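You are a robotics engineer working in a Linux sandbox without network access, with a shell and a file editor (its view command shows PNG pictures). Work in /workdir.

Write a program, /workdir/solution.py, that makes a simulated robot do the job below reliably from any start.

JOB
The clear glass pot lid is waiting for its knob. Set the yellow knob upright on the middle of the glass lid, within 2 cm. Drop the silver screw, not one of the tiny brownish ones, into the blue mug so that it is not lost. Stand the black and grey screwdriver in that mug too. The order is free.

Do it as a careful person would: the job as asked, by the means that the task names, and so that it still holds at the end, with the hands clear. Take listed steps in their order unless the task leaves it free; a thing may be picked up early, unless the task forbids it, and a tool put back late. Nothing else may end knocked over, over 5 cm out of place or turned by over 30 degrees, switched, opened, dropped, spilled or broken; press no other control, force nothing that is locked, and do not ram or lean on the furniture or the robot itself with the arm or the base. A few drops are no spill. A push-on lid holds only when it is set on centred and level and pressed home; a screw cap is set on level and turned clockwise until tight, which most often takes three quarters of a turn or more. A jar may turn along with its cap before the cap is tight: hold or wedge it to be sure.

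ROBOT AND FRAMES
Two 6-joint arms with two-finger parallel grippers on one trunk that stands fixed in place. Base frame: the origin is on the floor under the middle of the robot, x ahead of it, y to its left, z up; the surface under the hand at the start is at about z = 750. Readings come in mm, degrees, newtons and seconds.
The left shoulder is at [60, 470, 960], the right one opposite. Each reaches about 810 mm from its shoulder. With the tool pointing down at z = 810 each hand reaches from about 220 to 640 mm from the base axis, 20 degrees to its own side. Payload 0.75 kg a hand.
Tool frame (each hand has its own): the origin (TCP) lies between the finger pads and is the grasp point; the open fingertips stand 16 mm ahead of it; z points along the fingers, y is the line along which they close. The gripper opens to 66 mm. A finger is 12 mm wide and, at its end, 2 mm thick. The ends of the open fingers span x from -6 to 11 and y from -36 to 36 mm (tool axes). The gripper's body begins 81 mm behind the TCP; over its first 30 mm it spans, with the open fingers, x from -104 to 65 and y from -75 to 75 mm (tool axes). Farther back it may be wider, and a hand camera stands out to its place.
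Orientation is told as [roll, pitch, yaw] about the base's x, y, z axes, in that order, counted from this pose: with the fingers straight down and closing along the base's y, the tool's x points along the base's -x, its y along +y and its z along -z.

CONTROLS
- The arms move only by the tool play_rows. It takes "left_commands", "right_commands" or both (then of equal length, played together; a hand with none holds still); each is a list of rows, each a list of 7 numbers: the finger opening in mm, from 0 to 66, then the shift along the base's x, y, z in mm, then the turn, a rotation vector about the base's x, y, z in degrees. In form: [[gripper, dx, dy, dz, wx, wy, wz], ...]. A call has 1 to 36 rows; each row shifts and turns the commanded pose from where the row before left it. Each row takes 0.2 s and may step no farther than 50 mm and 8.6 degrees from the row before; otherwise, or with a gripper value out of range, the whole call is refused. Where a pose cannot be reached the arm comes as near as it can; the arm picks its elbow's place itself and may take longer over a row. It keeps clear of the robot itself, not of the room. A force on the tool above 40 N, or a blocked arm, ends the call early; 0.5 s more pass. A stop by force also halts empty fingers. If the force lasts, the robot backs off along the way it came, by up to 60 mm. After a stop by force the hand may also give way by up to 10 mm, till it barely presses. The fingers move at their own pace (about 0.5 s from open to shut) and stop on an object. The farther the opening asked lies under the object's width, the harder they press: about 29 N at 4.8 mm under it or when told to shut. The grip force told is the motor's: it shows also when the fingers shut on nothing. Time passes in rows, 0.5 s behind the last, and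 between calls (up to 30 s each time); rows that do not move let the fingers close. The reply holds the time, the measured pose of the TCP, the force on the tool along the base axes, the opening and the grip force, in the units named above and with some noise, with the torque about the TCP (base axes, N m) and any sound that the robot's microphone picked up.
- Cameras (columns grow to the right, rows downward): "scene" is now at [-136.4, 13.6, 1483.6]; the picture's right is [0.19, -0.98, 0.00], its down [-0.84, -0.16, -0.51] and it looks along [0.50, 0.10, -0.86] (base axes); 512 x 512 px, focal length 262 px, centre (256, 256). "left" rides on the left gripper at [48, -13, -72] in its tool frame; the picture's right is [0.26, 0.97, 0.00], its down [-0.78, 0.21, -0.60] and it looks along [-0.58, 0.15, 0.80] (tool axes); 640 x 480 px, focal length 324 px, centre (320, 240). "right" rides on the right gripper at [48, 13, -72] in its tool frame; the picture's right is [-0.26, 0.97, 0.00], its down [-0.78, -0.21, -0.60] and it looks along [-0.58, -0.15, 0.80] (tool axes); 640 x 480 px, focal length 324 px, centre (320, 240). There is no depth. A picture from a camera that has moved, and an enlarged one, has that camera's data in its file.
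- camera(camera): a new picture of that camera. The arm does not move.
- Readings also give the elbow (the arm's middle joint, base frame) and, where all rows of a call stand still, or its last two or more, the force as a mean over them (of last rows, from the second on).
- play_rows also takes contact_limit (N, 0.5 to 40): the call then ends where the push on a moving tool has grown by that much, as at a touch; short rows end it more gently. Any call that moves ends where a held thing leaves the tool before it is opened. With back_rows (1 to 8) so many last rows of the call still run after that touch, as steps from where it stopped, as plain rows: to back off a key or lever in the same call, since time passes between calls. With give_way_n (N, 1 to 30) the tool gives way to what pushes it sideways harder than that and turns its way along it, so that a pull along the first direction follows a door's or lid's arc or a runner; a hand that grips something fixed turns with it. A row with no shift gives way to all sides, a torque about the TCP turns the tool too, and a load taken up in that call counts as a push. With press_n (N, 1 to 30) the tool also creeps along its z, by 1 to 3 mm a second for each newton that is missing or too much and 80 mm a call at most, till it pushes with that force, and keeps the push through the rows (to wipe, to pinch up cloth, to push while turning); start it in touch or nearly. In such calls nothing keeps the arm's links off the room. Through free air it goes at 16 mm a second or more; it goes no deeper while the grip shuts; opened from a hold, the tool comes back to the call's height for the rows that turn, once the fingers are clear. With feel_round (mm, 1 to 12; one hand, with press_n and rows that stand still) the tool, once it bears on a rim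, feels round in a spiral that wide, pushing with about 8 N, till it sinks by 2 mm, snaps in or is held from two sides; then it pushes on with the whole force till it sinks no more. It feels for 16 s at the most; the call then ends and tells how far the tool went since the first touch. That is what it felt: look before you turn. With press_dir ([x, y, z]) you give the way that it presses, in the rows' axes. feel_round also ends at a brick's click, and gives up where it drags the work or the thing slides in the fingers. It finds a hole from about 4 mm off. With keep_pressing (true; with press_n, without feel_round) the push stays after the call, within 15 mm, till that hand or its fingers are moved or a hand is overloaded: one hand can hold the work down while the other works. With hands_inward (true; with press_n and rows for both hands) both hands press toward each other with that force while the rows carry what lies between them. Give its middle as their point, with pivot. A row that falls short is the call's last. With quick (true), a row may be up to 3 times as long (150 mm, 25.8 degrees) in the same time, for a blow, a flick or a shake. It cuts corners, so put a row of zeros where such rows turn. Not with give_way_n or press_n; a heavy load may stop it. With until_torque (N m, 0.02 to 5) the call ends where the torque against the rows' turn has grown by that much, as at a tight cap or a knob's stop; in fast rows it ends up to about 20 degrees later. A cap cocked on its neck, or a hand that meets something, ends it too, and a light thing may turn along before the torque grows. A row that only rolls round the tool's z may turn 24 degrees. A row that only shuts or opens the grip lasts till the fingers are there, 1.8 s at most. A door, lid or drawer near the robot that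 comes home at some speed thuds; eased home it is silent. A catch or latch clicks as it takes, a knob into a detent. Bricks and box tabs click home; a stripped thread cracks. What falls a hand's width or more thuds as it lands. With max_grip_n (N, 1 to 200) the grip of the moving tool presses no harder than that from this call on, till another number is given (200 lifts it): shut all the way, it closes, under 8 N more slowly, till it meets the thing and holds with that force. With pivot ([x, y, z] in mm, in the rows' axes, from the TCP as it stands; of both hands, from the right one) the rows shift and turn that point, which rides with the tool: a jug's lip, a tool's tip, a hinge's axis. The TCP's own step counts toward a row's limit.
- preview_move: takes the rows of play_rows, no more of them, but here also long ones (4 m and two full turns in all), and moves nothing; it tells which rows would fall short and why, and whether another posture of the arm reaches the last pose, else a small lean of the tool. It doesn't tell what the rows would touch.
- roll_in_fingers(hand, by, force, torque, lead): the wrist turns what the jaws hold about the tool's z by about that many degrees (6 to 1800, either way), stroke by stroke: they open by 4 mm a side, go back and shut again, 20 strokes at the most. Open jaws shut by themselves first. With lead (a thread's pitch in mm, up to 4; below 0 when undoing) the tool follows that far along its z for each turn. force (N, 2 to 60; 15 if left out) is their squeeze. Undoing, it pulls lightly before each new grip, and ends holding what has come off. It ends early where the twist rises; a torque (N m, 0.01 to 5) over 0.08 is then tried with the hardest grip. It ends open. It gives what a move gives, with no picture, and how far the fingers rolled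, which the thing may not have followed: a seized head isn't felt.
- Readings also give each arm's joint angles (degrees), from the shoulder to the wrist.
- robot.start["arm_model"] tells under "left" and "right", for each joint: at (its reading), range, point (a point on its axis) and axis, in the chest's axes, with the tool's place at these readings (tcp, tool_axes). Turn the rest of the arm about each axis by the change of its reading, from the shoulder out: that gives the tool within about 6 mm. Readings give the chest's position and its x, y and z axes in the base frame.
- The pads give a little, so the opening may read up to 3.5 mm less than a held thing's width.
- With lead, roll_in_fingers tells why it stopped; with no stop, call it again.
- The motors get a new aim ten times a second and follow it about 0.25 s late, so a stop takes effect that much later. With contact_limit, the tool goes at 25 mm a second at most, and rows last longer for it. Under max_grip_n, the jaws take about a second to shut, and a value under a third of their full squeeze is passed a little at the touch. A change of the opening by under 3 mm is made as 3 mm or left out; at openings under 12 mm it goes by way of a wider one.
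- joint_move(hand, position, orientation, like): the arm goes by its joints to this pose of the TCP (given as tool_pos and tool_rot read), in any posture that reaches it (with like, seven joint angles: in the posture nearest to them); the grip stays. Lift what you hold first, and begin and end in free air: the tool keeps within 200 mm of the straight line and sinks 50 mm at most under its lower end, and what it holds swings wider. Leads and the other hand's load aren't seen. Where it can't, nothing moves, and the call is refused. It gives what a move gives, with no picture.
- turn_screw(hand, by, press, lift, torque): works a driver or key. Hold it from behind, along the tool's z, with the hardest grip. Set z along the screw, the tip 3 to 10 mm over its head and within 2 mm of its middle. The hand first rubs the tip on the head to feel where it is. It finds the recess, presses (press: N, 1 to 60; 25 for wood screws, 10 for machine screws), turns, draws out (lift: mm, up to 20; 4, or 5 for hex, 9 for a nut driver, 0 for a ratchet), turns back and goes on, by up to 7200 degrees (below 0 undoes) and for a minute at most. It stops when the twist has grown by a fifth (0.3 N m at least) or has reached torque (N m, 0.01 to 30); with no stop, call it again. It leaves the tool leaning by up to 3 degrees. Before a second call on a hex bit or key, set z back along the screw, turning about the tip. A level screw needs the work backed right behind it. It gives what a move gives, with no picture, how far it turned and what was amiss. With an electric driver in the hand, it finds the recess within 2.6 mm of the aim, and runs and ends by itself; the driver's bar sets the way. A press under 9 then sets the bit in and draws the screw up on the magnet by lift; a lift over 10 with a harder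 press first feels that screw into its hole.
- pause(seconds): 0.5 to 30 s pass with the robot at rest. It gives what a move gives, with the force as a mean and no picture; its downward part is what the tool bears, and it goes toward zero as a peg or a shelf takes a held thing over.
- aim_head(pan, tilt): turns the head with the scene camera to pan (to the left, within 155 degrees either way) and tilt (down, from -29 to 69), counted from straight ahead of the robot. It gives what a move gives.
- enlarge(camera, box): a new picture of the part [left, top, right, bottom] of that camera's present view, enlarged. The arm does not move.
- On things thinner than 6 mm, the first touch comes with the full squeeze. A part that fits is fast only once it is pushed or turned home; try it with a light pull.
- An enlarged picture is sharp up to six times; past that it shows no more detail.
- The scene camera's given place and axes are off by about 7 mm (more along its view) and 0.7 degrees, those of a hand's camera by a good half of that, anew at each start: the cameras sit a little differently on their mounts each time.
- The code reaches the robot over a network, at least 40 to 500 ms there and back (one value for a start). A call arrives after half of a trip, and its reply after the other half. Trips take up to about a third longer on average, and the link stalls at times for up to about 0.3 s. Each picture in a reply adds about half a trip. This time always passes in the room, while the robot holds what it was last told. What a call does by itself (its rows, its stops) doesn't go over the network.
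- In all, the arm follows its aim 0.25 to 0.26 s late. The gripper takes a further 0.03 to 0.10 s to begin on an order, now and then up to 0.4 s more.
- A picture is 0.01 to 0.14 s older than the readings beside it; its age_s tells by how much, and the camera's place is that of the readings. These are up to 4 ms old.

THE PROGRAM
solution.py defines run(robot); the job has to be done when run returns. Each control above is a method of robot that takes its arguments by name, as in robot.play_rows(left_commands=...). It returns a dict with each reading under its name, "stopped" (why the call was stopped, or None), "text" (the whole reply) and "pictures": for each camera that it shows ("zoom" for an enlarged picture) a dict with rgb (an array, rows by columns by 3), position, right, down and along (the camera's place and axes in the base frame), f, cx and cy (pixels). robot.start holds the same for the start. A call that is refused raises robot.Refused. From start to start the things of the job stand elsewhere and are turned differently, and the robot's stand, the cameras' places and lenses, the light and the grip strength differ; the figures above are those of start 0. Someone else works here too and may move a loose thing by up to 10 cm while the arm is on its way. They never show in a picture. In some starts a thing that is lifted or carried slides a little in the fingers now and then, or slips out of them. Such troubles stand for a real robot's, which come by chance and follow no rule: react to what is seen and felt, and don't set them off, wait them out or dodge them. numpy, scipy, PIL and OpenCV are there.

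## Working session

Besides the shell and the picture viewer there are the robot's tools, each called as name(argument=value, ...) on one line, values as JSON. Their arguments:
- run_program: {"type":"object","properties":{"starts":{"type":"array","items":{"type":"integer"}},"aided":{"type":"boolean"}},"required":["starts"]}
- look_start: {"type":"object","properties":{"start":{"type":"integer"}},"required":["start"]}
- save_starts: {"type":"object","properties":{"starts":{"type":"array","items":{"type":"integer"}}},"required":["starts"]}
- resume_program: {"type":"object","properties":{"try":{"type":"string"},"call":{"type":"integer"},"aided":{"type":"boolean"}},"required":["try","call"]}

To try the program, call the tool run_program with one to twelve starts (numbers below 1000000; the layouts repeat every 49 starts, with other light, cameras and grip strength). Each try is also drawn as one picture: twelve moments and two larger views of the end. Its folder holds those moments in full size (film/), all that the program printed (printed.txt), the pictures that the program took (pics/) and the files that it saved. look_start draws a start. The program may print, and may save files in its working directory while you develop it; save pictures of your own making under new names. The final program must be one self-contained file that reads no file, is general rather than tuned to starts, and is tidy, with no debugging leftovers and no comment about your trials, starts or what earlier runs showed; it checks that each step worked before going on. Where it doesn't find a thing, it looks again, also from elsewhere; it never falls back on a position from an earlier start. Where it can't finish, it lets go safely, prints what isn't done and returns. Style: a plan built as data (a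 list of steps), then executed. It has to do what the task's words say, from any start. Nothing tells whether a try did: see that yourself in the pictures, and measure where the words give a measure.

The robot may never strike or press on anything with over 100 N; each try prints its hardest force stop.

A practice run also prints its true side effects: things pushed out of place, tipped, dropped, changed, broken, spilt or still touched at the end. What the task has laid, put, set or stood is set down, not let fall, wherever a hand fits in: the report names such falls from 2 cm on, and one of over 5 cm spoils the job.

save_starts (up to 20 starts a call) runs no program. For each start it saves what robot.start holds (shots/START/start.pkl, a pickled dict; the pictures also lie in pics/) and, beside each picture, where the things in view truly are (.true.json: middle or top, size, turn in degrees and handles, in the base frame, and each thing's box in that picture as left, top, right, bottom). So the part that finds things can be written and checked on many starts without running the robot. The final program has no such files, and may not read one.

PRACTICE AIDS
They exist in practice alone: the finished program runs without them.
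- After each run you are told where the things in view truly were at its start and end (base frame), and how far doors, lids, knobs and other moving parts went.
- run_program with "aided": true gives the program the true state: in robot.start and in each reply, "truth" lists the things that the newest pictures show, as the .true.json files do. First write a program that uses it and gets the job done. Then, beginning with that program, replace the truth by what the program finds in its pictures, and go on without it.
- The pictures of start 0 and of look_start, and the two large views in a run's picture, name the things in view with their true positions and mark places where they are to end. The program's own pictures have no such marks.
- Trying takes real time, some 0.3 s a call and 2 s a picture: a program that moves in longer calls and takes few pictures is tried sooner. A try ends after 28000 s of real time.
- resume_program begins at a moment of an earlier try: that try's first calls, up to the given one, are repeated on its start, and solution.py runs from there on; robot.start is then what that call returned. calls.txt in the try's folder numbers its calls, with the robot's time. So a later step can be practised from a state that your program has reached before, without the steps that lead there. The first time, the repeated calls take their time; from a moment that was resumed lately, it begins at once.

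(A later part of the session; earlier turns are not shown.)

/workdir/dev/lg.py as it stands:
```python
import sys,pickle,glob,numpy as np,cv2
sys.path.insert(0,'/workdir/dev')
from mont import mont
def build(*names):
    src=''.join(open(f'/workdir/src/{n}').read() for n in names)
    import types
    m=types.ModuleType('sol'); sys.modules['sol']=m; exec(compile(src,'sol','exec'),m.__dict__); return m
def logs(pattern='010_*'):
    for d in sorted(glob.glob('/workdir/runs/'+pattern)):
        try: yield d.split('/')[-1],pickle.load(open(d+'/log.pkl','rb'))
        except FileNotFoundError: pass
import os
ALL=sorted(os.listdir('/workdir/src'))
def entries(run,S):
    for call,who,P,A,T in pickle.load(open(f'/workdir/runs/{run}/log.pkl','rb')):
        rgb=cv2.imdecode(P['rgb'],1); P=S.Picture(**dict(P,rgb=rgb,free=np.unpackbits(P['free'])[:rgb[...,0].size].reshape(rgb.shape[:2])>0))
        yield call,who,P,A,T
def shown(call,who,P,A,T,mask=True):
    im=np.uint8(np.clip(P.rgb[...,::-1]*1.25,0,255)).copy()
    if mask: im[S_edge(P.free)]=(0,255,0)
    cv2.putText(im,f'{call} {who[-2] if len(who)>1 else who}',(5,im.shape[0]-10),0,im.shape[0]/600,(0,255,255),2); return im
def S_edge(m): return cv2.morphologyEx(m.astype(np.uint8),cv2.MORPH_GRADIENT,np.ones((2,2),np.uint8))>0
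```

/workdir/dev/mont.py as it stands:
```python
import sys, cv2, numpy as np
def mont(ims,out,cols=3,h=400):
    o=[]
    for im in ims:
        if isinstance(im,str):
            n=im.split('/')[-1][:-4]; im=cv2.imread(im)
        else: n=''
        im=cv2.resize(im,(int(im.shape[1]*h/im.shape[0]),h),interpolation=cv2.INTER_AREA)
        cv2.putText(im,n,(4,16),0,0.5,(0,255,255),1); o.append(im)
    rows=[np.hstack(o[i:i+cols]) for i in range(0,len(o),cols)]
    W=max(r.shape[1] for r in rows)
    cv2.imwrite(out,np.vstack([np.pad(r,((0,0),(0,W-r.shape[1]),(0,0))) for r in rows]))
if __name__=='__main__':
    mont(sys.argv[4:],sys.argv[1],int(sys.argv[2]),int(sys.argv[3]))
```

```bash
cd /workdir && cat src/a_base.py src/b_arm.py src/f_job.py
```

```text
"""Put the knob on the glass lid, and the silver screw and the screwdriver into the mug.

The head camera surveys the bench, the hand cameras guide the last centimetres, and heights are
found by touch. Lengths are in mm and angles in degrees, in the base frame unless said otherwise.
"""
import re
from contextlib import contextmanager
from dataclasses import dataclass, replace
from functools import partial
from itertools import product

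import cv2
import numpy as np
from scipy import ndimage
from scipy.spatial.transform import Rotation

TABLE = 750.0
UP = np.array([0.0, 0.0, 1.0])
FINGERS_DOWN = np.diag([-1.0, 1.0, -1.0])
TIP = 16.0                              # fingertips ahead of the TCP
PINCH = np.array([3.0, 0.0, TIP])       # middle of the fingertips, in tool axes
CAMERA = np.array([48.0, 0.0, -72.0])   # about where the hand's camera sits, in tool axes
WIDE, FULL_SQUEEZE = 66.0, 200.0
TRAVEL = TABLE + 160                    # TCP height that clears everything within reach
BENCH, BENCH_HALF = np.array([470.0, 60.0, TABLE]), np.array([300.0, 520.0])
DECK_FRONT, DECK_TOP = 176.0, 835.0     # the robot's own deck overhangs the bench


class Trouble(Exception):
    """A step did not work; the plan decides whether to try it again."""


class Gone(Trouble):
    """A close look did not show a thing where it was expected."""


# ---------------------------------------------------------------- geometry

def turn(vector):
    return Rotation.from_rotvec(vector, degrees=True).as_matrix()


def turn_vector(matrix):
    return Rotation.from_matrix(matrix).as_rotvec(degrees=True)


def heading(angle):
    return np.array([np.cos(np.radians(angle)), np.sin(np.radians(angle)), 0.0])


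def bearing(vector):
    return np.degrees(np.arctan2(vector[1], vector[0]))


def at_height(point, z):
    return np.array([point[0], point[1], z], float)


def flat_distance(a, b):
    return float(np.hypot(a[0] - b[0], a[1] - b[1]))


def wrapped(angle):
    return (angle + 180) % 360 - 180


def tool_frame(yaw, pitch=0.0, roll=0.0):
    """Fingers down, then leant forward by pitch and to the left by roll, then turned by yaw."""
    return Rotation.from_euler("ZXY", [yaw, roll, -pitch], degrees=True).as_matrix() @ FINGERS_DOWN


# ---------------------------------------------------------------- arms

def eased(count):
    return (1 - np.cos(np.linspace(0, np.pi, count + 1)[1:])) / 2


class Chain:
    """Kinematics of one arm, from the model that the robot gives at the start."""

    MOVING = [0, 1, 3, 4, 5, 6]
    MIN_ELBOW = 30.0

    def __init__(self, start, name):
        model = start["arm_model"][name]
        chest = np.array(start["chest position"])
        self.zero = np.array(model["at"])[self.MOVING]
        self.points = np.array(model["point"])[self.MOVING] + chest
        self.axes = np.array(model["axis"])[self.MOVING]
        self.axes /= np.linalg.norm(self.axes, axis=1, keepdims=True)
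        self.low, self.high = np.array(model["range"])[self.MOVING].T + [[4.0], [-4.0]]
        self.low[2] = self.MIN_ELBOW
        self.tcp = np.array(model["tcp"]) + chest
        self.frame = Rotation.from_matrix(np.array(model["tool_axes"]).T).as_matrix()
        self.shoulder = self.points[1]

    def links(self, joints):
        """The tool's pose, and each joint's axis and a point on it."""
        rot, shift, axes, points = np.eye(3), np.zeros(3), [], []
        for axis, point, step in zip(self.axes, self.points, turn(self.axes * (joints - self.zero)[:, None])):
            axes.append(rot @ axis)
            points.append(rot @ point + shift)
            shift = shift + rot @ (point - step @ point)
            rot = rot @ step
        return rot @ self.tcp + shift, rot @ self.frame, np.array(axes), np.array(points)

    def pose(self, joints):
        return self.links(joints)[:2]

    def solve(self, pos, rot, seed):
        """The joint angles near the seed that give this pose, or None."""
        joints = np.array(seed, float)
        for _ in range(40):
            p, r, axes, points = self.links(joints)
            error = np.r_[pos - p, 3 * turn_vector(rot @ r.T)]
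            if np.abs(error).max() < 0.03:
                return joints
            jac = np.vstack([np.radians(np.cross(axes, p - points)).T, 3 * axes.T])
            step = np.linalg.solve(jac.T @ jac + 1e-3 * np.eye(6), jac.T @ error)
            joints += step * min(1.0, 25 / np.abs(step).max())
        return None

    def posture(self, pos, rot):
        """Elbow-up joint angles within the limits for this pose, or None."""
        wrist = pos - rot[:, 2] * np.linalg.norm(self.tcp - self.points[4])
        if np.linalg.norm(wrist - self.shoulder) > 600:
            return None
        azimuth = bearing(wrist - self.shoulder)
        seed = np.array([azimuth * self.axes[0, 2], 15, 90, 0, 70, 0])
        twist = turn_vector(self.pose(seed)[1].T @ rot)[2]
        seed[5] = twist * np.sign(self.axes[5] @ self.frame[:, 2])
        joints = self.solve(pos, rot, seed)
        if joints is None:
            return None
        joints = wrapped(joints)
        return joints if self.allows(joints) else None

    def line(self, joints, pos, rot, pace):
        """The joint track of a straight move that starts and ends softly, or None."""
        start, start_rot = self.pose(joints)
        shift, spin = pos - start, turn_vector(rot @ start_rot.T)
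        track = []
        for part in eased(int(1.5 * max(np.linalg.norm(shift) / pace, np.linalg.norm(spin) / 7)) + 1):
            joints = self.solve(start + part * shift, turn(part * spin) @ start_rot, joints)
            if joints is None:
                return None
            track.append(joints)
        return track

    def allows(self, joints):
        return bool(np.all(joints > self.low) and np.all(joints < self.high))


class Arm:
    """One arm. Its joints are soft, so every command leads each joint by its friction and sag."""

    FRICTION = np.array([0.16, 1.1, 0.3, 0.12, 0.12, 0.25])
    BLOCKED = 20.0      # a miss that friction and sag do not explain
    BORNE = 7.0         # an upward force, in N, that friction does not explain

    def __init__(self, robot, name):
        self.robot, self.name = robot, name
        self.chain = Chain(robot.start, name)
        self.home = at_height(self.chain.shoulder, TABLE + 250) + [190, 0, 0]
        self.aim = None
        self.grip, self.squeeze = WIDE, FULL_SQUEEZE
        self.forget_leads()
        self.read(robot.start)

    def forget_leads(self):
        """Go back to the plain leads; refined ones hold only near the posture where they were learnt."""
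        self.lead = {1: self.FRICTION.copy(), -1: -self.FRICTION}

    @property
    def parked(self):
        return flat_distance(self.pos, self.home) < 25

    @property
    def feeling_step(self):
        """The step with which to feel for things; the arm is stiffer near its shoulder."""
        return np.clip(flat_distance(self.pos, self.chain.shoulder) / 190, 1, 2.3)

    def read(self, reply):
        self.pos = np.array(reply[self.name + "_tool_pos"])
        angles = reply[self.name + "_tool_rot"]
        self.rot = Rotation.from_euler("xyz", angles, degrees=True).as_matrix() @ FINGERS_DOWN
        self.force = np.array(reply[self.name + "_force"])
        self.width = reply[self.name + "_width"]
        read = np.array(reply[self.name + "_joint angles"])[Chain.MOVING]
        fine = self.chain.solve(self.pos, self.rot, read)
        self.joints = fine if fine is not None and np.abs(fine - read).max() < 0.5 else read

    def command_for(self, joints, way):
        """The pose to command so that joints moving this way (-1 to 1 each) stop at these angles."""
        reach = flat_distance(self.chain.pose(joints)[0], self.chain.shoulder)
        sag = np.array([0, -0.0026 * reach, -0.4, 0, 0, 0])
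        lead = (self.lead[1] * (1 + way) + self.lead[-1] * (1 - way)) / 2
        return self.chain.pose(joints + sag + lead)

    def anchor(self):
        """Make the commanded pose known; it is unknown at the start and after a stop."""
        pos, rot = self.command_for(self.joints, np.zeros(6))
        angles = Rotation.from_matrix(rot @ FINGERS_DOWN).as_euler("xyz", degrees=True)
        self.read(self.robot.joint_move(hand=self.name, position=pos.tolist(), orientation=angles.tolist(),
                                        like=np.insert(self.joints, 2, 0).tolist()))
        self.aim = pos, rot

    def play(self, poses):
        """Command these poses in turn."""
        rows, (pos, rot) = [], self.aim
        for next_pos, next_rot in poses:
            shift, spin = next_pos - pos, turn_vector(next_rot @ rot.T)
            parts = int(max(np.linalg.norm(shift) / 49, np.linalg.norm(spin) / 8.4)) + 1
            rows += [np.r_[self.grip, shift / parts, spin / parts].tolist()] * parts
            pos, rot = next_pos, next_rot
        self.aim = None
        for first in range(0, len(rows), 36):
            reply = self.robot.play_rows(**{self.name + "_commands": rows[first:first + 36]},
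                                         max_grip_n=self.squeeze if self.grip == 0 else FULL_SQUEEZE)
            self.read(reply)
            if reply["stopped"]:
                raise Trouble(f"the {self.name} arm was stopped: {reply['stopped']}")
        self.aim = pos, rot

    def follow(self, track, free=True):
        """Move along a track of joint angles, and ease off at its end so that nothing creeps.

        A move through free air must arrive, and what it misses by refines the leads."""
        if self.aim is None:
            self.anchor()
        poses, way, before = [], np.zeros(6), self.joints
        for joints in track:
            moved = np.abs(joints - before) > 0.04
            way = np.where(moved, np.sign(joints - before), way)
            before = np.where(moved, joints, before)
            poses.append(self.command_for(joints, way))
        self.play(poses + [poses[-1], self.command_for(track[-1], np.zeros(6))])
        if not free:
            return
        if np.linalg.norm(self.chain.pose(track[-1])[0] - self.pos) > self.BLOCKED:
            self.follow([self.joints], free=False)
            raise Trouble(f"something is in the {self.name} arm's way")
        miss = np.clip(track[-1] - self.joints, -0.6, 0.6) * (way != 0) * (self.force[2] < self.BORNE)
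        for sign, lead in self.lead.items():
            lead += miss * np.where(way == sign, 0.45, 0.3)
            np.clip(lead, sign * self.FRICTION - 0.7, sign * self.FRICTION + 0.7, out=lead)

    def may_take(self, postures):
        """Whether the robot, which keeps its arms off its own body, would let the arm take these in turn."""
        lead_in = [self.joints + part / 8 * (postures[0] - self.joints) for part in range(1, 8)]
        poses = [self.aim or (self.pos, self.rot)] + [self.chain.pose(joints) for joints in lead_in + postures]
        rows = [np.r_[self.grip, to[0] - at[0], turn_vector(to[1] @ at[1].T)].tolist()
                for at, to in zip(poses, poses[1:])]
        reply = self.robot.preview_move(**{self.name + "_commands": rows})
        short_rows = reply.get(self.name + " hand would fall short", "").partition("(")[0]
        return all(int(row) <= len(lead_in) for row in re.findall(r"\d+", short_rows))

    def line(self, pos, rot, pace):
        track = self.chain.line(self.joints, pos, rot, pace)
        if track is None:
            raise Trouble(f"the {self.name} arm cannot follow a line to {pos.round()}")
        return track

    def travel(self, pos, rot):
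        goal = self.chain.posture(pos, rot)
        if goal is None:
            raise Trouble(f"the {self.name} arm cannot reach {pos.round()}")
        self.take_posture(goal)

    def take_posture(self, goal):
        """A long, straight move in which the wrist turns the way that its limits allow."""
        shift, change = self.chain.pose(goal)[0] - self.pos, goal - self.joints
        count = int(1.5 * max(np.linalg.norm(shift) / 40, np.abs(change).max() / 7)) + 1
        track = []
        for part in eased(count):
            joints = self.joints + part * change
            straight = self.chain.solve(self.pos + part * shift, self.chain.pose(joints)[1], joints)
            track.append(straight if straight is not None and np.abs(straight - joints).max() < 25 else joints)
        self.forget_leads()
        self.follow(track)

    def go(self, pos, rot=None, pace=30.0, within=None):
        """Move straight to a pose; with `within`, correct until the TCP is that near to it or is held up."""
        rot = self.rot if rot is None else rot
        for _ in range(6):
            self.follow(self.line(pos, rot, pace))
            if within is None or np.linalg.norm(self.pos - pos) < within or self.force[2] > self.BORNE:
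                break

        if self.aim is None:
            self.anchor()
        self.grip = float(opening)
        self.play([self.aim] * 3)

    def bear_down(self):
        """Press lightly on what is under the fingers, so that they stay on it as they shut."""
        joints = self.line(self.pos - self.feeling_step / 2 * UP, self.rot, 30)[-1]
        way = np.sign(joints - self.joints) * (np.abs(joints - self.joints) > 0.04)
        self.play([self.command_for(joints, way)] * 2)

    def pinch(self, squeeze):
        self.squeeze = squeeze
        self.set_grip(0)
        self.follow([self.joints], free=False)

    def rise(self, z):
        """Lift the TCP to a height, drawing it toward the shoulder if it would run out of reach."""
        if self.pos[2] > z - 5:
            return
        inward = heading(bearing(self.chain.shoulder - self.pos))
        for pull in range(0, 100, 10):
            goal = at_height(self.pos, z) + pull * inward
            joints = self.chain.solve(goal, self.rot, self.joints)
            if joints is not None and joints[2] > Chain.MIN_ELBOW - 6:
                break
        self.go(goal)

    def park(self):
        """Go to the side, out of the head camera's way."""
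        if not self.parked:
            self.rise(TABLE + 250)
            self.travel(self.home, tool_frame(0))

    def touch_down(self, depth):
        """Sink in small steps until something holds the hand up, then take the load off it."""
        start, rot, step, heights = self.pos, self.rot, self.feeling_step, [np.inf, self.pos[2]]
        for sunk in np.arange(step, depth, step):
            self.follow(self.line(start - sunk * UP, rot, 30), free=False)
            heights.append(self.pos[2])
            stalled = self.pos[2] - (start[2] - sunk) > 2.8 * step and heights[-3] - heights[-1] < 0.45 * step
            if stalled or self.force[2] > 2 * self.BORNE:
                return self.follow([self.joints], free=False)
        raise Trouble(f"the {self.name} hand felt nothing under it")


# ---------------------------------------------------------------- skills that the steps share

YAWS = range(-180, 180, 15)
SURVEYED, SEEN = 42, 15     # reach to spare toward a place known from the head's camera, or from the hand's
MARGIN = np.array([10.0, 0.0, 5.0])     # room to spare toward the robot's body
# Where a hand searches from: degrees from straight ahead toward the middle, and distance from its shoulder.
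SEARCH = [(0, 190), (40, 220), (62, 340), (68, 470), (50, 540), (48, 430), (30, 340), (0, 330), (8, 470), (30, 510)]


@dataclass
class Load:
    """What a hand holds: where and how it was taken, where it is to go, and its place in tool axes."""

    arm: Arm
    least_width: float
    pos: np.ndarray
    angles: tuple
    lifted: np.ndarray      # the joint angles at carrying height
    target: Find
    offset: np.ndarray


class Job:
    def __init__(self, robot):
        self.arms = [Arm(robot, "left"), Arm(robot, "right")]
        self.eyes = Eyes(robot)
        self.refusal = robot.Refused
        self.picture = None
        self.ready = False
        self.load = None
        self.approaches, self.failed_approaches = [], []
        self.doubted_spots = []

    @contextmanager
    def allowing_setbacks(self):
        """Report what goes wrong and carry on; the approach that led to it is shunned from then on."""
        self.approaches = []
        try:
            yield
        except (Trouble, self.refusal) as setback:
            print(f"Setback: {setback}.")
            self.failed_approaches += self.approaches[-1:]

    def survey(self):
        for arm in self.arms:
            arm.park()
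        for arm in self.arms:
            if arm not in self.eyes.mount_errors:
                self.eyes.calibrate(arm, (picture for picture, _ in self.sweep(arm, 270)))
                arm.park()
        self.picture = self.eyes.head(BENCH, BENCH_HALF)

    def sweep(self, arm, height):
        """Pictures of the bench from a hand, one after another, each with the middle of what it shows."""
        for angle, reach in SEARCH:
            yaw, arm.grip = -angle * np.sign(arm.chain.shoulder[1]), WIDE
            spot = at_height(arm.chain.shoulder + reach * heading(yaw), TABLE + height)
            arm.rise(spot[2])
            arm.travel(spot, tool_frame(yaw, 0 if reach < 450 else 15))
            yield self.eyes.hand(arm), spot + 80 * heading(yaw)

    def locate(self, finder, what, closely=None):
        """Find a thing in the last survey; failing that, search the bench with the hands' cameras.

        A small thing has a finder of its own for that, and is sought from lower down."""
        find = finder(self.picture, BENCH, BENCH_HALF)
        for arm in self.arms:
            if not find:
                views = self.sweep(arm, 165 if closely else 270)
                find = next(filter(None, ((closely or finder)(*view, 200) for view in views)), None)
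                arm.park()
        if not find:
            raise Trouble(f"the {what} is nowhere to be seen")
        return find

    def nearest_arm(self, point):
        return min(self.arms, key=lambda arm: flat_distance(arm.chain.shoulder, point))

    def room(self, *cleared):
        return Room(self.picture, find_lid(self.picture, BENCH, BENCH_HALF), cleared)

    def choose(self, arm, pos, choices, cost, slack, hover=TRAVEL):
        """The cheapest (cost, angles) with which the arm can bring the TCP down onto a place, or None.

        The arm should have `slack` to spare in its reach; doing with less costs more."""
        azimuth = bearing(pos - arm.chain.shoulder)
        shunned = [yaw for place, yaw in self.failed_approaches if flat_distance(place, pos) < 60]
        ranked = []
        for angles in choices:
            price = cost(angles) + (wrapped(angles[0] - azimuth) / 90) ** 2
            price += sum(4 for yaw in shunned if abs(wrapped(angles[0] - yaw)) < 25)
            ranked += [(price, slack, angles), (price + 30, slack / 3, angles)]
        for price, spare, angles in sorted(ranked):
            rot = tool_frame(*angles)
            far, near = (descent(arm, point, rot, hover) for point in (pos + spare * heading(azimuth), pos - MARGIN))
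            if far and near and arm.may_take(near):
                return price, angles
        return None

    def home_in(self, arm, finder, what, find, angles, heights, aside=0):
        """Look at a thing from each height in turn, and return where it is by the arm's own readings.

        The hand keeps the thing `aside` by that much toward its camera. If the thing has been moved,
        a loaded hand follows it; an empty one must plan its grasp anew."""
        self.approaches.append((find.point, angles[0]))
        arm.rise(min(heights[0], TRAVEL))
        rot, move, allowed = tool_frame(*angles), arm.travel, 55
        for height in heights:
            for _ in range(3 if self.load else 1):
                move(look_from(find.point - aside * rot[:, 0], rot, height), rot)
                self.check_load()
                before, find = find, finder(self.eyes.hand(arm), find.point, 170 if self.load else 80)
                if not find or flat_distance(find.point, before.point) < allowed:
                    break
            if not find or flat_distance(find.point, before.point) >= allowed:
                raise Gone(f"the {what} is not where it was")
            move, allowed = arm.go, 20
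        return find

    def take(self, arm, what, find, target, widths, angles, carried_at, squeeze=FULL_SQUEEZE):
        """Shut the fingers on a thing, make sure that it is between them, and lift it."""
        arm.pinch(squeeze)
        if not widths[0] < arm.width < widths[1]:
            raise Trouble(f"the fingers missed the {what}")
        offset = (find.point - arm.pos) @ arm.rot * [1, 0, 1]
        self.load = Load(arm, widths[0], arm.pos, angles, arm.joints, target, offset)
        arm.go(arm.pos + 25 * UP, pace=8)
        self.check_load()
        arm.rise(carried_at)
        self.load.lifted = arm.joints

    def check_load(self):
        if self.load and self.load.arm.width < self.load.least_width:
            self.load = None
            raise Trouble("the load slipped out of the fingers")

    def release(self, opening):
        self.check_load()
        self.load.arm.set_grip(opening)
        self.load = None

    def lay_down(self, pos, rot):
        """Lower the load until it rests, let go, and draw the hand back."""
        arm = self.load.arm
        arm.go(pos + 28 * UP, rot)
        arm.go(pos + 12 * UP, rot, pace=10, within=3)
        self.check_load()
        arm.touch_down(45)
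        self.release(arm.width + 20)
        arm.go(arm.pos - 40 * arm.rot[:, 2], pace=12)

    def put_back(self, as_last_resort):
        """Set the load down where it was taken from or, as a last resort, right under the hand."""
        load, arm = self.load, self.load.arm
        arm.set_grip(0)
        self.check_load()
        if as_last_resort:
            arm.touch_down(arm.pos[2] - TABLE + 20)
            return self.release(WIDE)
        arm.rise(arm.chain.pose(load.lifted)[0][2])
        arm.take_posture(load.lifted)
        self.lay_down(load.pos, tool_frame(*load.angles))

    def start_afresh(self):
        """Get both hands empty and clear of the bench, and survey it; `ready` tells whether that worked."""
        self.ready = False
        for attempt in range(6):
            with self.allowing_setbacks():
                if self.load:
                    self.put_back(as_last_resort=attempt > 2)
                for arm in self.arms:
                    if arm.grip == 0:
                        arm.set_grip(min(arm.width + 14, WIDE))
                self.survey()
                self.ready = True
                return


def along_fingers(point, rot, height):
    """Slide a point the way that the fingers run, to a height."""
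    return point + rot[:, 2] * (height - point[2]) / rot[2, 2]


def standing_height(rot, opening):
    """The TCP's height at which the lowest corner of the open fingertips stands on the bench."""
    return TABLE + opening / 2 * abs(rot[2, 1]) + 5 * abs(rot[2, 0]) - (rot @ PINCH)[2]


def look_from(point, rot, height):
    """The TCP's place at a height from which a point lies ahead of the fingers, well in the camera's view."""
    behind = along_fingers(point, rot, height)
    return at_height(behind + 0.15 * np.linalg.norm(behind - point) * rot[:, 0], height)


def descent(arm, pos, rot, hover):
    """The postures on the way down to a pose, or None unless all leave the wrist some play."""
    postures = []
    for point in (look_from(pos, rot, hover), look_from(pos, rot, (hover + 2 * pos[2]) / 3), pos):
        joints = arm.chain.posture(point, rot)
        if joints is None or abs(joints[5]) > 166 or joints[4] < 15:
            return None
        postures.append(joints)
    return postures


def pinching(point, rot):
    """The TCP's place that puts the middle of the fingertips at a point."""
    return point - rot @ PINCH


def leaning(angles):
    return (angles[1] / 10) ** 2 + 2 * (angles[2] / 10) ** 2


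def chosen(choice, what):
    """The angles of a choice that must have succeeded."""
    if not choice:
        raise Trouble(f"the {what} is out of reach")
    return choice[1]
```

```bash
cd /workdir && cat dev/show.py dev/sum.py; ls runs/024_start2 runs/024_start2/pics | head -80
```

```text
import sys; sys.path.insert(0,'/workdir/dev')
from lg import *
S=build(*ALL)
# usage: show.py cols height run:calls ...
ims=[]
for a in sys.argv[3:]:
    run,_,calls=a.partition(':')
    for e in entries(run,S):
        if not calls or any(int(c.split('-')[0])<=e[0]<=int(c.split('-')[-1]) for c in calls.split(',')): ims.append(shown(*e))
mont(ims,'/workdir/view/a.png',int(sys.argv[1]),int(sys.argv[2]))
import sys,glob,re,numpy as np
for d in sorted(glob.glob(f'/workdir/runs/{sys.argv[1]}_*')):
    t=open(d+'/trace.txt').read(); E=eval(t[t.rindex('END')+4:])
    fd=lambda a,b: round(float(np.hypot(*(np.subtract(E[a][0],E[b][0])[:2])))) if a in E and b in E else None
    z=lambda a: E.get(a,[[0,0,0]])[0][2]
    ok=fd('lid knob','glass lid')<18 and z('lid knob')>778 and E['lid knob'][1]<15 and (fd('silver screw','mug') or 0)<48 and z('silver screw')<775 and z('cross-head screwdriver')>850
    print(d.split('_')[-1],'OK ' if ok else 'BAD','knob',fd('lid knob','glass lid'),'screw',fd('silver screw','mug'),'driver',z('cross-head screwdriver'),E['cross-head screwdriver'][1],'done',t.count('Done:'),'miss',t.count('MISS'),'speck',re.findall(r'speck ([\d.]+)',t),'touch',[round(float(x)) for x in re.findall(r'touch \w+ \[.*? ([\d.]+) *\] z',t)])
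runs/024_start2:
calls.txt
film
film.png
log.pkl
pics
printed.txt
solution.py
trace.txt

runs/024_start2/pics:
000_left.json
000_left.png
000_right.json
000_right.png
000_scene.json
000_scene.png
002_scene.json
002_scene.png
011_left.json
011_left.png
014_left.json
014_left.png
016_left.json
016_left.png
019_left.json
019_left.png
021_left.json
021_left.png
024_left.json
024_left.png
026_left.json
026_left.png
029_left.json
029_left.png
031_left.json
031_left.png
034_left.json
034_left.png
039_right.json
039_right.png
042_right.json
042_right.png
044_right.json
044_right.png
047_zoom.json
047_zoom.png
048_zoom.json
048_zoom.png
049_zoom.json
049_zoom.png
050_zoom.json
050_zoom.png
051_zoom.json
051_zoom.png
052_zoom.json
052_zoom.png
057_left.json
057_left.png
061_left.json
061_left.png
064_left.json
064_left.png
081_zoom.json
081_zoom.png
082_zoom.json
082_zoom.png
083_zoom.json
083_zoom.png
084_zoom.json
084_zoom.png
085_zoom.json
085_zoom.png
086_zoom.json
086_zoom.png
091_left.json
091_left.png
095_left.json
095_left.png
097_left.json
```

```bash
cd /workdir && python3 dev/show.py 3 360 024_start2:49,51,131,148,160,170,234,246,255
```

```text
(no output)
```

View /workdir/view/a.png

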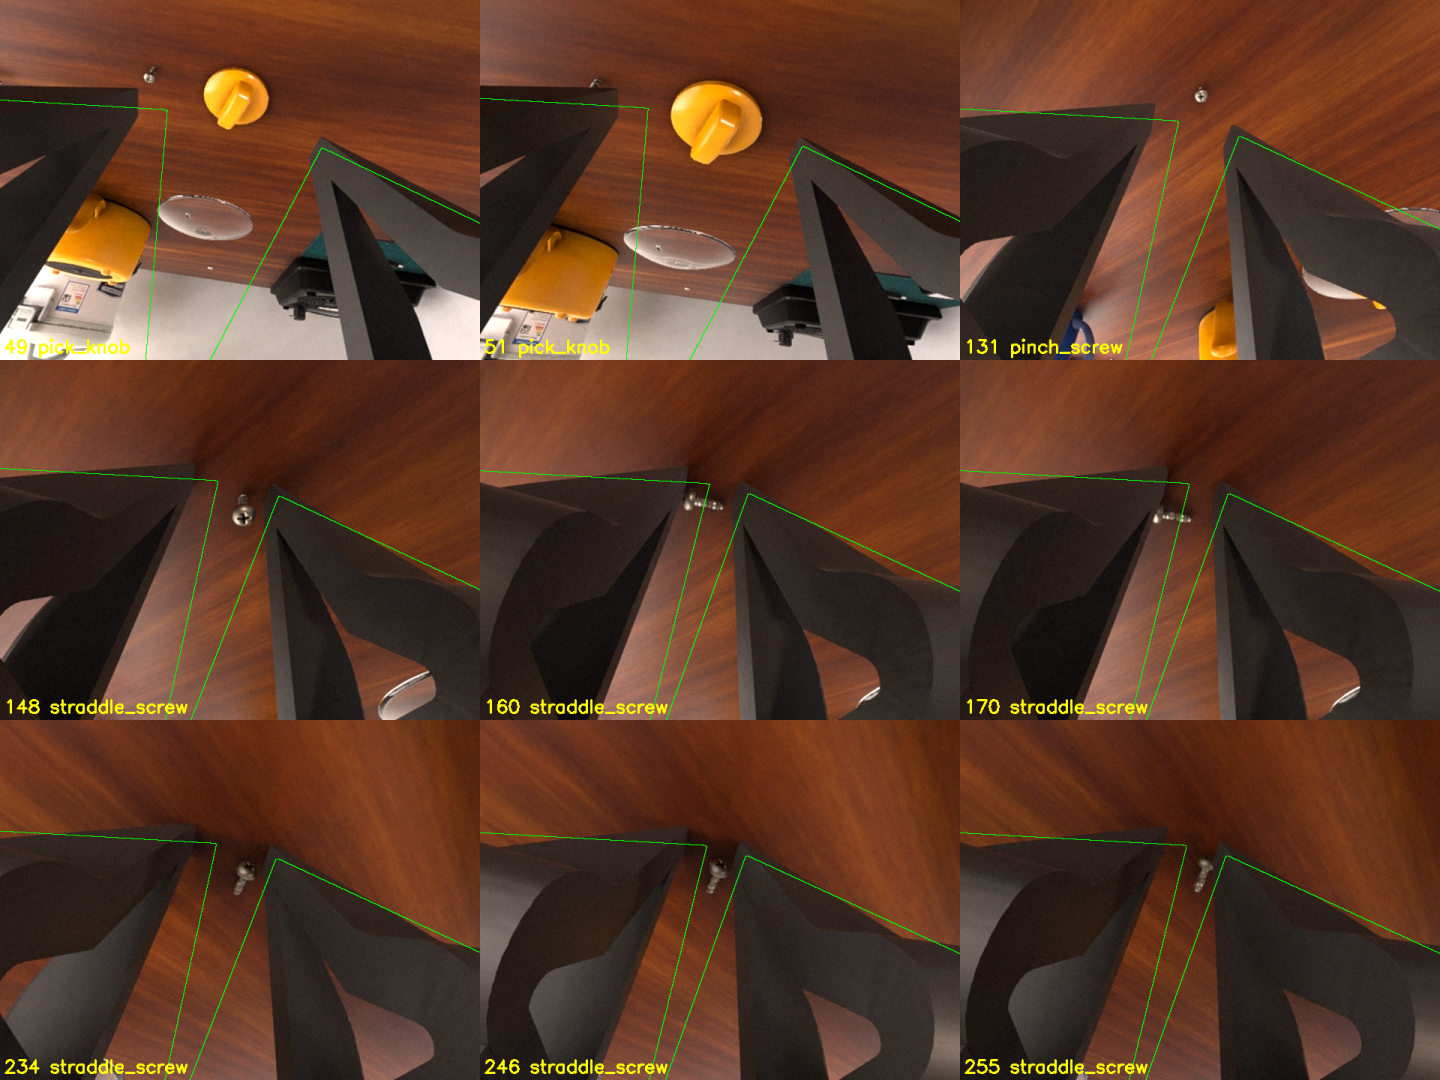

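```bash
cd /workdir && sed -n '/^def screw_spots/,$p' src/d_find.py
```

```text
def screw_spots(picture, near, half):
    """Small grey patches that lie free on the wood, the most silvery first."""
    view = Overhead(picture, at_height(near, TABLE + 7), half, 0.7)
    paleness = 1 - view.warmth / np.maximum(view.around(view.warmth, 30), 0.8 * view.wood)
    wooden = view.seen & (paleness < 0.25) & (view.yellow < 0.5)
    spots = []
    for window, patch in view.blobs(paleness > 0.35):
        amount = np.minimum(paleness[window][patch], 1).sum() * view.step ** 2
        if 8 < amount < 110 and view.blue[window][patch].mean() < 0.1:
            ring = grown(patch, 6 / view.step) & ~grown(patch, 2 / view.step)
            if wooden[window][ring].mean() > 0.7 and view.seen[window][grown(patch, 2)].all():
                spots.append(Find(view.points[window][patch].mean(0), UP, float(amount)))
    return sorted(spots, key=lambda spot: -spot.score)


def silvery(view):
    """What is paler than the wood next to it or, where glare pales the wood too, lighter or darker."""
    light, wood = (view.rgb.mean(-1) + 8) / 263, view.around(view.warmth, 21)
    contrast = np.abs(np.log(light / np.maximum(view.around(light, 21), 0.01)))
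    pale = ramp(view.warmth / np.maximum(wood, 0.15), 0.8, 0.5)
    return np.maximum(pale, ramp(contrast, 0.2, 0.5) * ramp(wood, 0.35, 0.2)) * (1 - view.blue)


def screw_stances(picture, spot):
    """The screw's head from close by, were it standing on its tip, on its head, or lying.

    The axis points from the head to the tip."""
    lying = [0.986 * axis - 0.167 * UP for axis in level_axes(0, 180, 10)]
    views = [Overhead(picture, picture.cast(spot, TABLE + height), 28, 0.25) for height in (13.3, 1.8, 3.8)]
    return [view.match(silvery(view), SCREW, axes, 1.5, reach=16) for view, axes in zip(views, ([-UP], [UP], lying))]


def find_screw(picture, near, half, doubted=()):
    """The silver screw, not at one of the doubted places; the brownish ones make much fainter spots."""
    spots = (spot for spot in screw_spots(picture, near, half) if spot.score > 30)
    return next((spot for spot in spots if all(flat_distance(spot.point, place) > 12 for place in doubted)), None)


def find_screw_closely(picture, near, half):
    """The silver screw by its outline, in a hand camera's picture."""
    finds = [find for spot in screw_spots(picture, near, half)[:4] for find in screw_stances(picture, spot.point)
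             if find.score > max(0.44, 19 / spot.score)]
    return max(finds, key=lambda find: find.score, default=None)


class ScrewFollower:
    """A finder that keeps to a screw already found, and judges its stance from all pictures together."""

    def __init__(self):
        self.evidence = np.zeros(3)

    def __call__(self, picture, near, half=None):
        finds = screw_stances(picture, near)
        self.evidence += [find.score for find in finds]
        return finds[np.argmax(self.evidence)].if_fits(0.3, 0.5)


def fingertip_corners(view, fingers):
    """The inner corner of each wide open fingertip that is next to the camera, from their mask in a view."""
    labels, _ = ndimage.label(ndimage.binary_opening(fingers, iterations=2))
    corners = []
    for side in (1, -1):
        root = labels.flat[np.argmin(view.away([-6, side * (WIDE / 2 + 12), 0]))]
        finger = view.points[labels == root] * [1, side, 1]
        front = finger[np.argmax(finger[:, 0] - 0.3 * finger[:, 1]), 0]
        corners.append([front, side * finger[finger[:, 0] > front - 5, 1].min(), TIP])
    return np.array(corners)
```

```bash
cd /workdir && cat src/c_pics.py src/e_room.py; head -30 runs/024_start2/calls.txt | cut -c1-150; grep -H "mount" runs/02[1-4]_*/trace.txt | cut -c1-100
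```

```text
# ---------------------------------------------------------------- pictures

def ramp(value, zero, one):
    return np.clip((value - zero) / (one - zero), 0, 1).astype(np.float32)


def blur(image, sigma):
    return cv2.GaussianBlur(np.asarray(image, np.float32), (0, 0), max(sigma, 0.3))


def disc(radius):
    return cv2.getStructuringElement(cv2.MORPH_ELLIPSE, (2 * round(radius) + 1,) * 2)


def grown(mask, radius):
    return cv2.dilate(mask.astype(np.uint8), disc(radius)) > 0


@dataclass
class Picture:
    """An image with its pinhole camera. `axes` holds right, down and along as rows; `free` is
    true where the robot itself does not block the view."""

    rgb: np.ndarray
    position: np.ndarray
    axes: np.ndarray
    focal: float
    centre: np.ndarray
    free: np.ndarray = None

    @classmethod
    def of(cls, shot):
        axes = np.array([shot["right"], shot["down"], shot["along"]])
        return cls(shot["rgb"], np.array(shot["position"]), axes, shot["f"], np.array([shot["cx"], shot["cy"]]))

    def in_frame(self, origin, rot):
        """The same picture, with its camera told in another frame."""
        return replace(self, position=(self.position - origin) @ rot, axes=self.axes @ rot)

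    def project(self, points):
        local = (np.asarray(points) - self.position) @ self.axes.T
        return self.centre + self.focal * local[..., :2] / np.maximum(local[..., 2:], 1e-3)

    def on_plane(self, point, normal):
        """Where each pixel's ray meets a plane."""
        rows, columns = np.indices(self.rgb.shape[:2]) + 0.5
        rays = (np.dstack([columns, rows]) - self.centre) / self.focal @ self.axes[:2] + self.axes[2]
        return self.position + rays * ((point - self.position) @ normal / (rays @ normal))[..., None]

    def cast(self, points, z):
        """Slide points along their lines of sight to a height."""
        rays = points - self.position
        return self.position + rays * (z - self.position[2]) / rays[..., 2:]

    def sample(self, points, image):
        """An image's values at a 2-D array of points in space; zero where they are out of view."""
        pixels = np.clip(self.project(points) - 0.5, -9, 9999).astype(np.float32)
        return cv2.remap(np.asarray(image, np.float32), pixels, None, cv2.INTER_LINEAR)


@dataclass
class Find:
    """Where a thing was seen, which way its axis points, how well it matched (1 is perfect), and
    what share of its outline was in view."""

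    point: np.ndarray
    axis: np.ndarray
    score: float
    in_view: float = 1.0

    def if_fits(self, fit, in_view):
        """Itself, if enough of the outline was in view and that part matched well; else None."""
        return self if self.in_view >= in_view and self.score >= fit * self.in_view else None


class Overhead:
    """Part of a picture redrawn from straight above, to scale at one height, with its colours sorted."""

    def __init__(self, picture, centre, half, step):
        self.picture, self.centre, self.step = picture, np.array(centre, float), step
        ticks = [np.arange(-int(h / step), int(h / step) + 1) * step for h in np.broadcast_to(half, 2)]
        self.points = self.centre + np.stack(np.meshgrid(*ticks, [0.0], indexing="ij"), -1)[:, :, 0]
        pixels_per_step = step * picture.focal / np.linalg.norm(self.centre - picture.position)
        self.rgb = picture.sample(self.points, blur(picture.rgb, max(0.7, 0.4 * pixels_per_step)))
        self.seen = picture.sample(self.points, picture.free) > 0.99
        red, green, blue = np.moveaxis(self.rgb, -1, 0)
        self.warmth = (red - blue) / (red + blue + 8)
        rich = ramp((green - blue) / (red + 8), 0.33, 0.43) * ramp(self.warmth, 0.2, 0.4) * ramp(green - blue, 20, 45)
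        hue = (green - blue) / np.maximum(red - blue, 8)
        glaring = ramp(hue, 0.45, 0.52) * ramp(self.warmth, 0.16, 0.26) * ramp(green - blue, 38, 52)
        self.yellow = np.maximum(rich, glaring)
        wooden = self.seen & (self.warmth > 0.3) & (self.yellow == 0)
        self.wood = float(np.median(self.warmth[wooden])) if wooden.sum() > 50 else 0.55
        self.blue = ramp(self.warmth, -0.15, -0.3)
        self.grey = ramp(self.warmth / self.wood, 0.75, 0.45) - self.blue

    def away(self, point):
        return np.linalg.norm((self.points - point)[..., :2], axis=-1)

    def around(self, values, size):
        """The median of values from 0 to 1 over a square of this size about each point."""
        coarse = np.uint8(255 * np.clip(values[::4, ::4], 0, 1))
        return cv2.resize(cv2.medianBlur(coarse, int(size / self.step / 8) * 2 + 1), values.shape[::-1]) / 255

    def slopes(self):
        """The relative change of brightness per mm, along x and along y."""
        return np.gradient(blur(np.log(self.rgb.mean(-1) + 8), 1.2), self.step)

    def outline(self, profile, axis, point, margin=0):
        """The silhouette of a turned solid, as a mask with `point` at its middle."""
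        across = np.linalg.svd(axis[None])[2][1:]
        angles = np.linspace(0, 2 * np.pi, 48, endpoint=False)
        circle = np.c_[np.cos(angles), np.sin(angles)] @ across
        rings = np.array([point + along * axis + radius * circle for along, radius in profile])
        cells = (self.picture.cast(rings, point[2]) - point)[..., 1::-1] / self.step
        half = (np.abs(cells).max((0, 1)) + margin).astype(int) + 1
        mask = np.zeros(2 * half[::-1] + 1, np.uint8)
        fine = cv2.resize(mask, None, fx=3, fy=3)
        for pair in zip(cells, cells[1:]):
            corners = np.round(3 * (np.vstack(pair) + half) + 1).astype(np.int32)
            cv2.fillConvexPoly(fine, cv2.convexHull(corners), 255)
        return cv2.resize(fine, mask.shape[::-1], interpolation=cv2.INTER_AREA).astype(np.float32) / 255

    def match(self, colour, profile, axes, softness, scales=(1,), reach=np.inf):
        """The place and axis at which a turned solid's outline best fits the edges of a colour."""
        sigma = softness / self.step
        edges = (colour - blur(colour * self.seen, sigma) / (blur(self.seen, sigma) + 1e-3)) * self.seen
        allowed = self.away(self.centre) <= reach
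        finds = []
        for axis, scale in product(axes, scales):
            mask = self.outline(np.array(profile) * scale, axis, self.centre, margin=3 * sigma)
            ideal = mask - blur(mask, sigma)
            kernel = blur(ideal, sigma / 4)
            scores = cv2.filter2D(edges, -1, kernel / (kernel * ideal).sum(), borderType=cv2.BORDER_CONSTANT)
            cell = np.unravel_index(np.argmax(scores * allowed), scores.shape)
            finds.append((scores[cell], cell, axis, kernel * ideal))
        score, cell, axis, weights = max(finds, key=lambda find: find[0])
        in_view = cv2.filter2D(np.float32(self.seen), -1, weights / weights.sum(), borderType=cv2.BORDER_CONSTANT)
        return Find(self.points[cell], axis, float(score), float(in_view[cell]))

    def blobs(self, mask):
        """Each connected patch of a mask, as (window into the view, patch within the window)."""
        labels, _ = ndimage.label(mask & self.seen)
        pad = int(8 / self.step) + 1
        for index, box in enumerate(ndimage.find_objects(labels), 1):
            window = tuple(slice(max(side.start - pad, 0), side.stop + pad) for side in box)
            yield window, labels[window] == index


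# ---------------------------------------------------------------- cameras and free space

def gripper_points(opening):
    """Points on the outside of the fingers, the rail, the camera and its bracket, in tool axes."""
    points = []
    for back in range(0, 97, 12):
        depth, outer = 6 + 0.2 * back, min(opening / 2 + 2 + 0.45 * back, 75)
        points += product([PINCH[0] - depth, PINCH[0] + depth], [-outer, outer], [TIP - back])
    points += product([-30, 30], [-75, -40, 40, 75], [-78, -110])
    points += product([-104, -70], [-30, 0, 30], [-81, -110])
    points += product([35, 68], [-34, 0, 34], [-60, -110])
    return np.array(points, float)


class Eyes:
    """The head camera and the two hand cameras."""

    TILE_FOCAL = 1150

    def __init__(self, robot):
        self.robot = robot
        robot.aim_head(pan=5, tilt=52)
        self.whole = Picture.of(robot.camera(camera="scene")["pictures"]["scene"])
        self.mount_errors = {}

    def head(self, centre, half):
        """A sharp picture of an area, stitched from enlargements."""
        corners = [centre + np.r_[half * np.array(signs), 0] for signs in product([-1, 1], repeat=2)]
        size = np.array(self.whole.rgb.shape[1::-1])
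        pixels = np.clip(self.whole.project(corners), 0, size)
        low, high = pixels.min(0), pixels.max(0)
        side = round(size[0] * self.whole.focal / self.TILE_FOCAL)
        count = np.clip(np.ceil((high - low) / side - 0.25), 1, size // side).astype(int)
        left, top = np.clip((low + high - count * side) // 2, 0, size - count * side).astype(int).tolist()
        tiles = [[self.robot.enlarge(camera="scene", box=[x, y, x + side, y + side])["pictures"]["zoom"]
                  for x in range(left, left + count[0] * side, side)]
                 for y in range(top, top + count[1] * side, side)]
        picture = Picture.of(tiles[0][0])
        picture.rgb = np.vstack([np.hstack([tile["rgb"] for tile in row]) for row in tiles])
        picture.free = picture.on_plane(DECK_TOP * UP, UP)[..., 0] > DECK_FRONT
        return picture

    def hand(self, arm):
        """A picture from a hand, with its fingers masked out once its camera's true place is known."""
        shot = Picture.of(self.robot.camera(camera=arm.name)["pictures"][arm.name])
        if arm not in self.mount_errors:
            return replace(shot, free=np.ones(shot.rgb.shape[:2], bool))
        shot.position = shot.position + arm.rot @ self.mount_errors[arm]
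        x, y, _ = np.moveaxis(shot.in_frame(arm.pos, arm.rot).on_plane(TIP * UP, UP), -1, 0)
        outward = np.abs(y) - arm.width / 2
        between = (outward < -1.5) & (arm.width > 16)
        return replace(shot, free=between | (x > PINCH[0] + 6.5 - 0.2 * np.maximum(outward, 0)))

    def calibrate(self, arm, pictures):
        """Learn a hand camera's true place from the fingertips: they stay grey while the background changes."""
        fingers, error = True, np.zeros(3)
        for count, picture in enumerate(pictures, 1):
            local = picture.in_frame(arm.pos, arm.rot)
            view = Overhead(local, TIP * UP, [20, WIDE / 2 + 25], 0.25)
            fingers = fingers & (view.grey > 0.5)
            first, second = fingertip_corners(view, fingers)
            scale = arm.width / max(first[1] - second[1], 1)
            found = PINCH + [5, 0, 0] - scale * ((first + second) / 2 - local.position) - local.position
            if count >= 3 and abs(first[0] - second[0]) < 1.5 and np.abs(found).max() < 16:
                error = found
                break
        self.mount_errors[arm] = error


class Room:
    """How far each point over the bench is from anything, judged from one head picture.

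    Whatever is not wood is taken to be as tall as its outline allows, except for the lid with
    its knob, and for `cleared`: circles (middle, radius) around what is to be gripped."""

    STEP, TALLEST = 4.0, 105

    def __init__(self, picture, lid, cleared):
        view = Overhead(picture, BENCH, BENCH_HALF + 120, self.STEP)
        taken = (view.grey + view.blue + view.yellow) * view.seen > 0.4
        ceiling = np.full(taken.shape, self.TALLEST)
        if lid:
            ceiling = np.where(view.away(lid.point) < 92, 6 + 44 * ramp(view.away(lid.point), 85, 30), ceiling)
        for middle, radius in cleared:
            ceiling[view.away(middle) < radius] = 0
        self.origin = view.points[0, 0]
        column, layers = np.ones_like(taken), []
        for height in np.arange(0, self.TALLEST + 60, self.STEP):
            cells = self.cells(picture.cast(view.points + height * UP, TABLE), taken.shape)
            column = column & taken[cells] & (height < ceiling)
            layers.append(column)
        self.distance = ndimage.distance_transform_edt(~np.dstack(layers)) * self.STEP

    def align(self, surveyed, seen):
        """Shift the room so that a thing of the survey lies where a hand has seen it."""
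        self.origin = self.origin + at_height(seen.point - surveyed.point, 0)

    def cells(self, points, shape):
        index = np.round((points - self.origin) / self.STEP).astype(int)
        return tuple(np.clip(index[..., k], 0, length - 1) for k, length in enumerate(shape))

    def clearance(self, points):
        deck = np.linalg.norm(np.maximum(points[..., ::2] - [DECK_FRONT, DECK_TOP], 0), axis=-1)
        return np.minimum(self.distance[self.cells(points, self.distance.shape)], deck)

    def crowding(self, pos, rot, opening):
        """A cost that grows as the gripper in this pose comes near things."""
        gaps = self.clearance(pos + gripper_points(opening) @ rot.T)
        return float(12 * (ramp(gaps, 24, 0) ** 2).sum())
1 1.4 s aim_head
2 1.8 s camera
3 3.2 s joint_move
4 7.1 s play_rows
5 8.3 s joint_move
6 12.4 s play_rows
7 14.0 s play_rows
8 15.5 s play_rows
9 16.0 s camera
10 19.4 s play_rows
11 19.8 s camera
12 22.6 s play_rows
13 23.1 s camera
14 25.9 s play_rows
15 26.3 s camera
16 29.4 s play_rows
17 29.8 s camera
18 32.5 s play_rows
19 32.9 s camera
20 35.8 s play_rows
21 36.2 s camera
22 39.3 s play_rows
23 39.7 s camera
24 42.5 s play_rows
25 43.0 s camera
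26 46.2 s play_rows
27 46.6 s camera
28 51.1 s play_rows
29 52.6 s play_rows
30 54.1 s play_rows
runs/021_start14/trace.txt:   [13] mount left [-1.  -1.9  1.1]
runs/021_start14/trace.txt:   [21] mount right [-2.2 -0.2  4.6]
runs/021_start15/trace.txt:   [13] mount left [ 7.1 -1.3 -1.9]
runs/021_start15/trace.txt:   [21] mount right [ 2.3 -0.8 -1.2]
runs/021_start25/trace.txt:   [25] mount left [-3.3 -2.2  3.2]
runs/021_start25/trace.txt:   [33] mount right [-5.5 -0.7  4.2]
runs/021_start28/trace.txt:   [13] mount left [-0.6  0.7  1.5]
runs/021_start28/trace.txt:   [21] mount right [ 2.4  3.7 -4.1]
runs/021_start32/trace.txt:   [13] mount left [-2.1 -2.5 -7.5]
runs/021_start32/trace.txt:   [21] mount right [-2.   1.8 -0.9]
runs/021_start9/trace.txt:   [13] mount left [-4.2 -0.8  3.4]
runs/021_start9/trace.txt:   [21] mount right [-1.7 -2.1 -3.6]
runs/022_start1/trace.txt:   [13] mount left [-0.9 -0.6  3.4]
runs/022_start1/trace.txt:   [21] mount right [-3.  -5.8  1.2]
runs/022_start10/trace.txt:   [13] mount left [ 1.7  4.3 -2.1]
runs/022_start10/trace.txt:   [21] mount right [ 1.   3.7 -5.7]
runs/022_start14/trace.txt:   [13] mount left [-1.4 -1.7  2.4]
runs/022_start14/trace.txt:   [21] mount right [-2.4 -0.1  4.9]
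runs/022_start20/trace.txt:   [13] mount left [ 6.4  3.8 -0.5]
runs/022_start20/trace.txt:   [21] mount right [-2.7 -0.9  6.1]
runs/022_start26/trace.txt:   [13] mount left [ 2.5  1.1 -1.4]
runs/022_start26/trace.txt:   [21] mount right [-0.4 -1.6  3.5]
runs/022_start30/trace.txt:   [13] mount left [ 0.3 -1.1 -5.6]
runs/022_start30/trace.txt:   [21] mount right [ 5.4 -1.2 -8.6]
runs/022_start32/trace.txt:   [13] mount left [-2.6 -2.4 -6.7]
runs/022_start32/trace.txt:   [21] mount right [-2.1  1.8 -0.5]
runs/022_start5/trace.txt:   [13] mount left [ 3.1 -0.8 -3.1]
runs/022_start5/trace.txt:   [21] mount right [-6.8  0.5  7.1]
runs/023_start26/trace.txt:   [13] mount left [ 2.5  1.1 -1.4]
runs/023_start26/trace.txt:   [21] mount right [-0.3 -1.7  3.2]
runs/023_start29/trace.txt:   [13] mount left [-4.2  0.3  4.6]
runs/023_start29/trace.txt:   [21] mount right [ 7.   2.7 -8.8]
runs/023_start32/trace.txt:   [13] mount left [-2.1 -2.5 -7.5]
runs/023_start32/trace.txt:   [21] mount right [-2.1  1.8 -0.5]
runs/024_start11/trace.txt:   [13] mount left [-5.5  1.4  0.2]
runs/024_start11/trace.txt:   [21] mount right [ 0.9 -1.3  2.5]
runs/024_start12/trace.txt:   [13] mount left [-1.8  2.1  0.7]
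runs/024_start12/trace.txt:   [21] mount right [ 3.8 -0.9 -5. ]
runs/024_start16/trace.txt:   [13] mount left [ 0.4 -2.6  1.6]
runs/024_start16/trace.txt:   [21] mount right [1.2 0.8 0. ]
runs/024_start18/trace.txt:   [13] mount left [ 0.1 -2.5  7.5]
runs/024_start18/trace.txt:   [21] mount right [ 1.   7.4 -0.5]
runs/024_start2/trace.txt:   [27] mount left [0. 0. 0.]
runs/024_start2/trace.txt:   [35] mount right [-2.1  3.6 -5.9]
runs/024_start3/trace.txt:   [13] mount left [-2.4  4.9  0.3]
runs/024_start3/trace.txt:   [21] mount right [ 0.7 -2.6 -0.3]
runs/024_start4/trace.txt:   [13] mount left [-0.6  2.1 -0.3]
runs/024_start4/trace.txt:   [21] mount right [ 1.4 -2.6 -1.4]
runs/024_start7/trace.txt:   [13] mount left [-11.    3.8   9.4]
runs/024_start7/trace.txt:   [21] mount right [ 2.1 -1.4  4.6]
```

```bash
cd /workdir && cat dev/lg.py; sed -n 1,200p dev/trace.py | grep -n "calib\|hand\|log" ; ls dev
```

```text
import sys,pickle,glob,numpy as np,cv2
sys.path.insert(0,'/workdir/dev')
from mont import mont
def build(*names):
    src=''.join(open(f'/workdir/src/{n}').read() for n in names)
    import types
    m=types.ModuleType('sol'); sys.modules['sol']=m; exec(compile(src,'sol','exec'),m.__dict__); return m
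def logs(pattern='010_*'):
    for d in sorted(glob.glob('/workdir/runs/'+pattern)):
        try: yield d.split('/')[-1],pickle.load(open(d+'/log.pkl','rb'))
        except FileNotFoundError: pass
import os
ALL=sorted(os.listdir('/workdir/src'))
def entries(run,S):
    for call,who,P,A,T in pickle.load(open(f'/workdir/runs/{run}/log.pkl','rb')):
        rgb=cv2.imdecode(P['rgb'],1); P=S.Picture(**dict(P,rgb=rgb,free=np.unpackbits(P['free'])[:rgb[...,0].size].reshape(rgb.shape[:2])>0))
        yield call,who,P,A,T
def shown(call,who,P,A,T,mask=True):
    im=np.uint8(np.clip(P.rgb[...,::-1]*1.25,0,255)).copy()
    if mask: im[S_edge(P.free)]=(0,255,0)
    cv2.putText(im,f'{call} {who[-2] if len(who)>1 else who}',(5,im.shape[0]-10),0,im.shape[0]/600,(0,255,255),2); return im
def S_edge(m): return cv2.morphologyEx(m.astype(np.uint8),cv2.MORPH_GRADIENT,np.ones((2,2),np.uint8))>0
35:_wrap(Eyes, 'hand', lambda r, s, arm: _pic(r, arm))
47:_wrap(Eyes, 'calibrate', lambda r, s, arm, *a: print(f'   [{CALLS[0]}] mount {arm.name}', s.mount_errors[arm]))
61:    finally: print(' END', {k: (v['centre'], v.get('tilt')) for k, v in TRUTH.items() if k in ('lid knob', 'glass lid', 'silver screw', 'mug', 'cross-head screwdriver')}); pickle.dump(LOG, open('log.pkl', 'wb'))
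a0.txt
a8.txt
align.py
ed.py
ev1.py
ev2.py
ev3.py
fake.py
fr.py
kin.py
lg.py
mont.py
montage.py
ortho.py
show.py
sum.py
t1.py
trace.py
```

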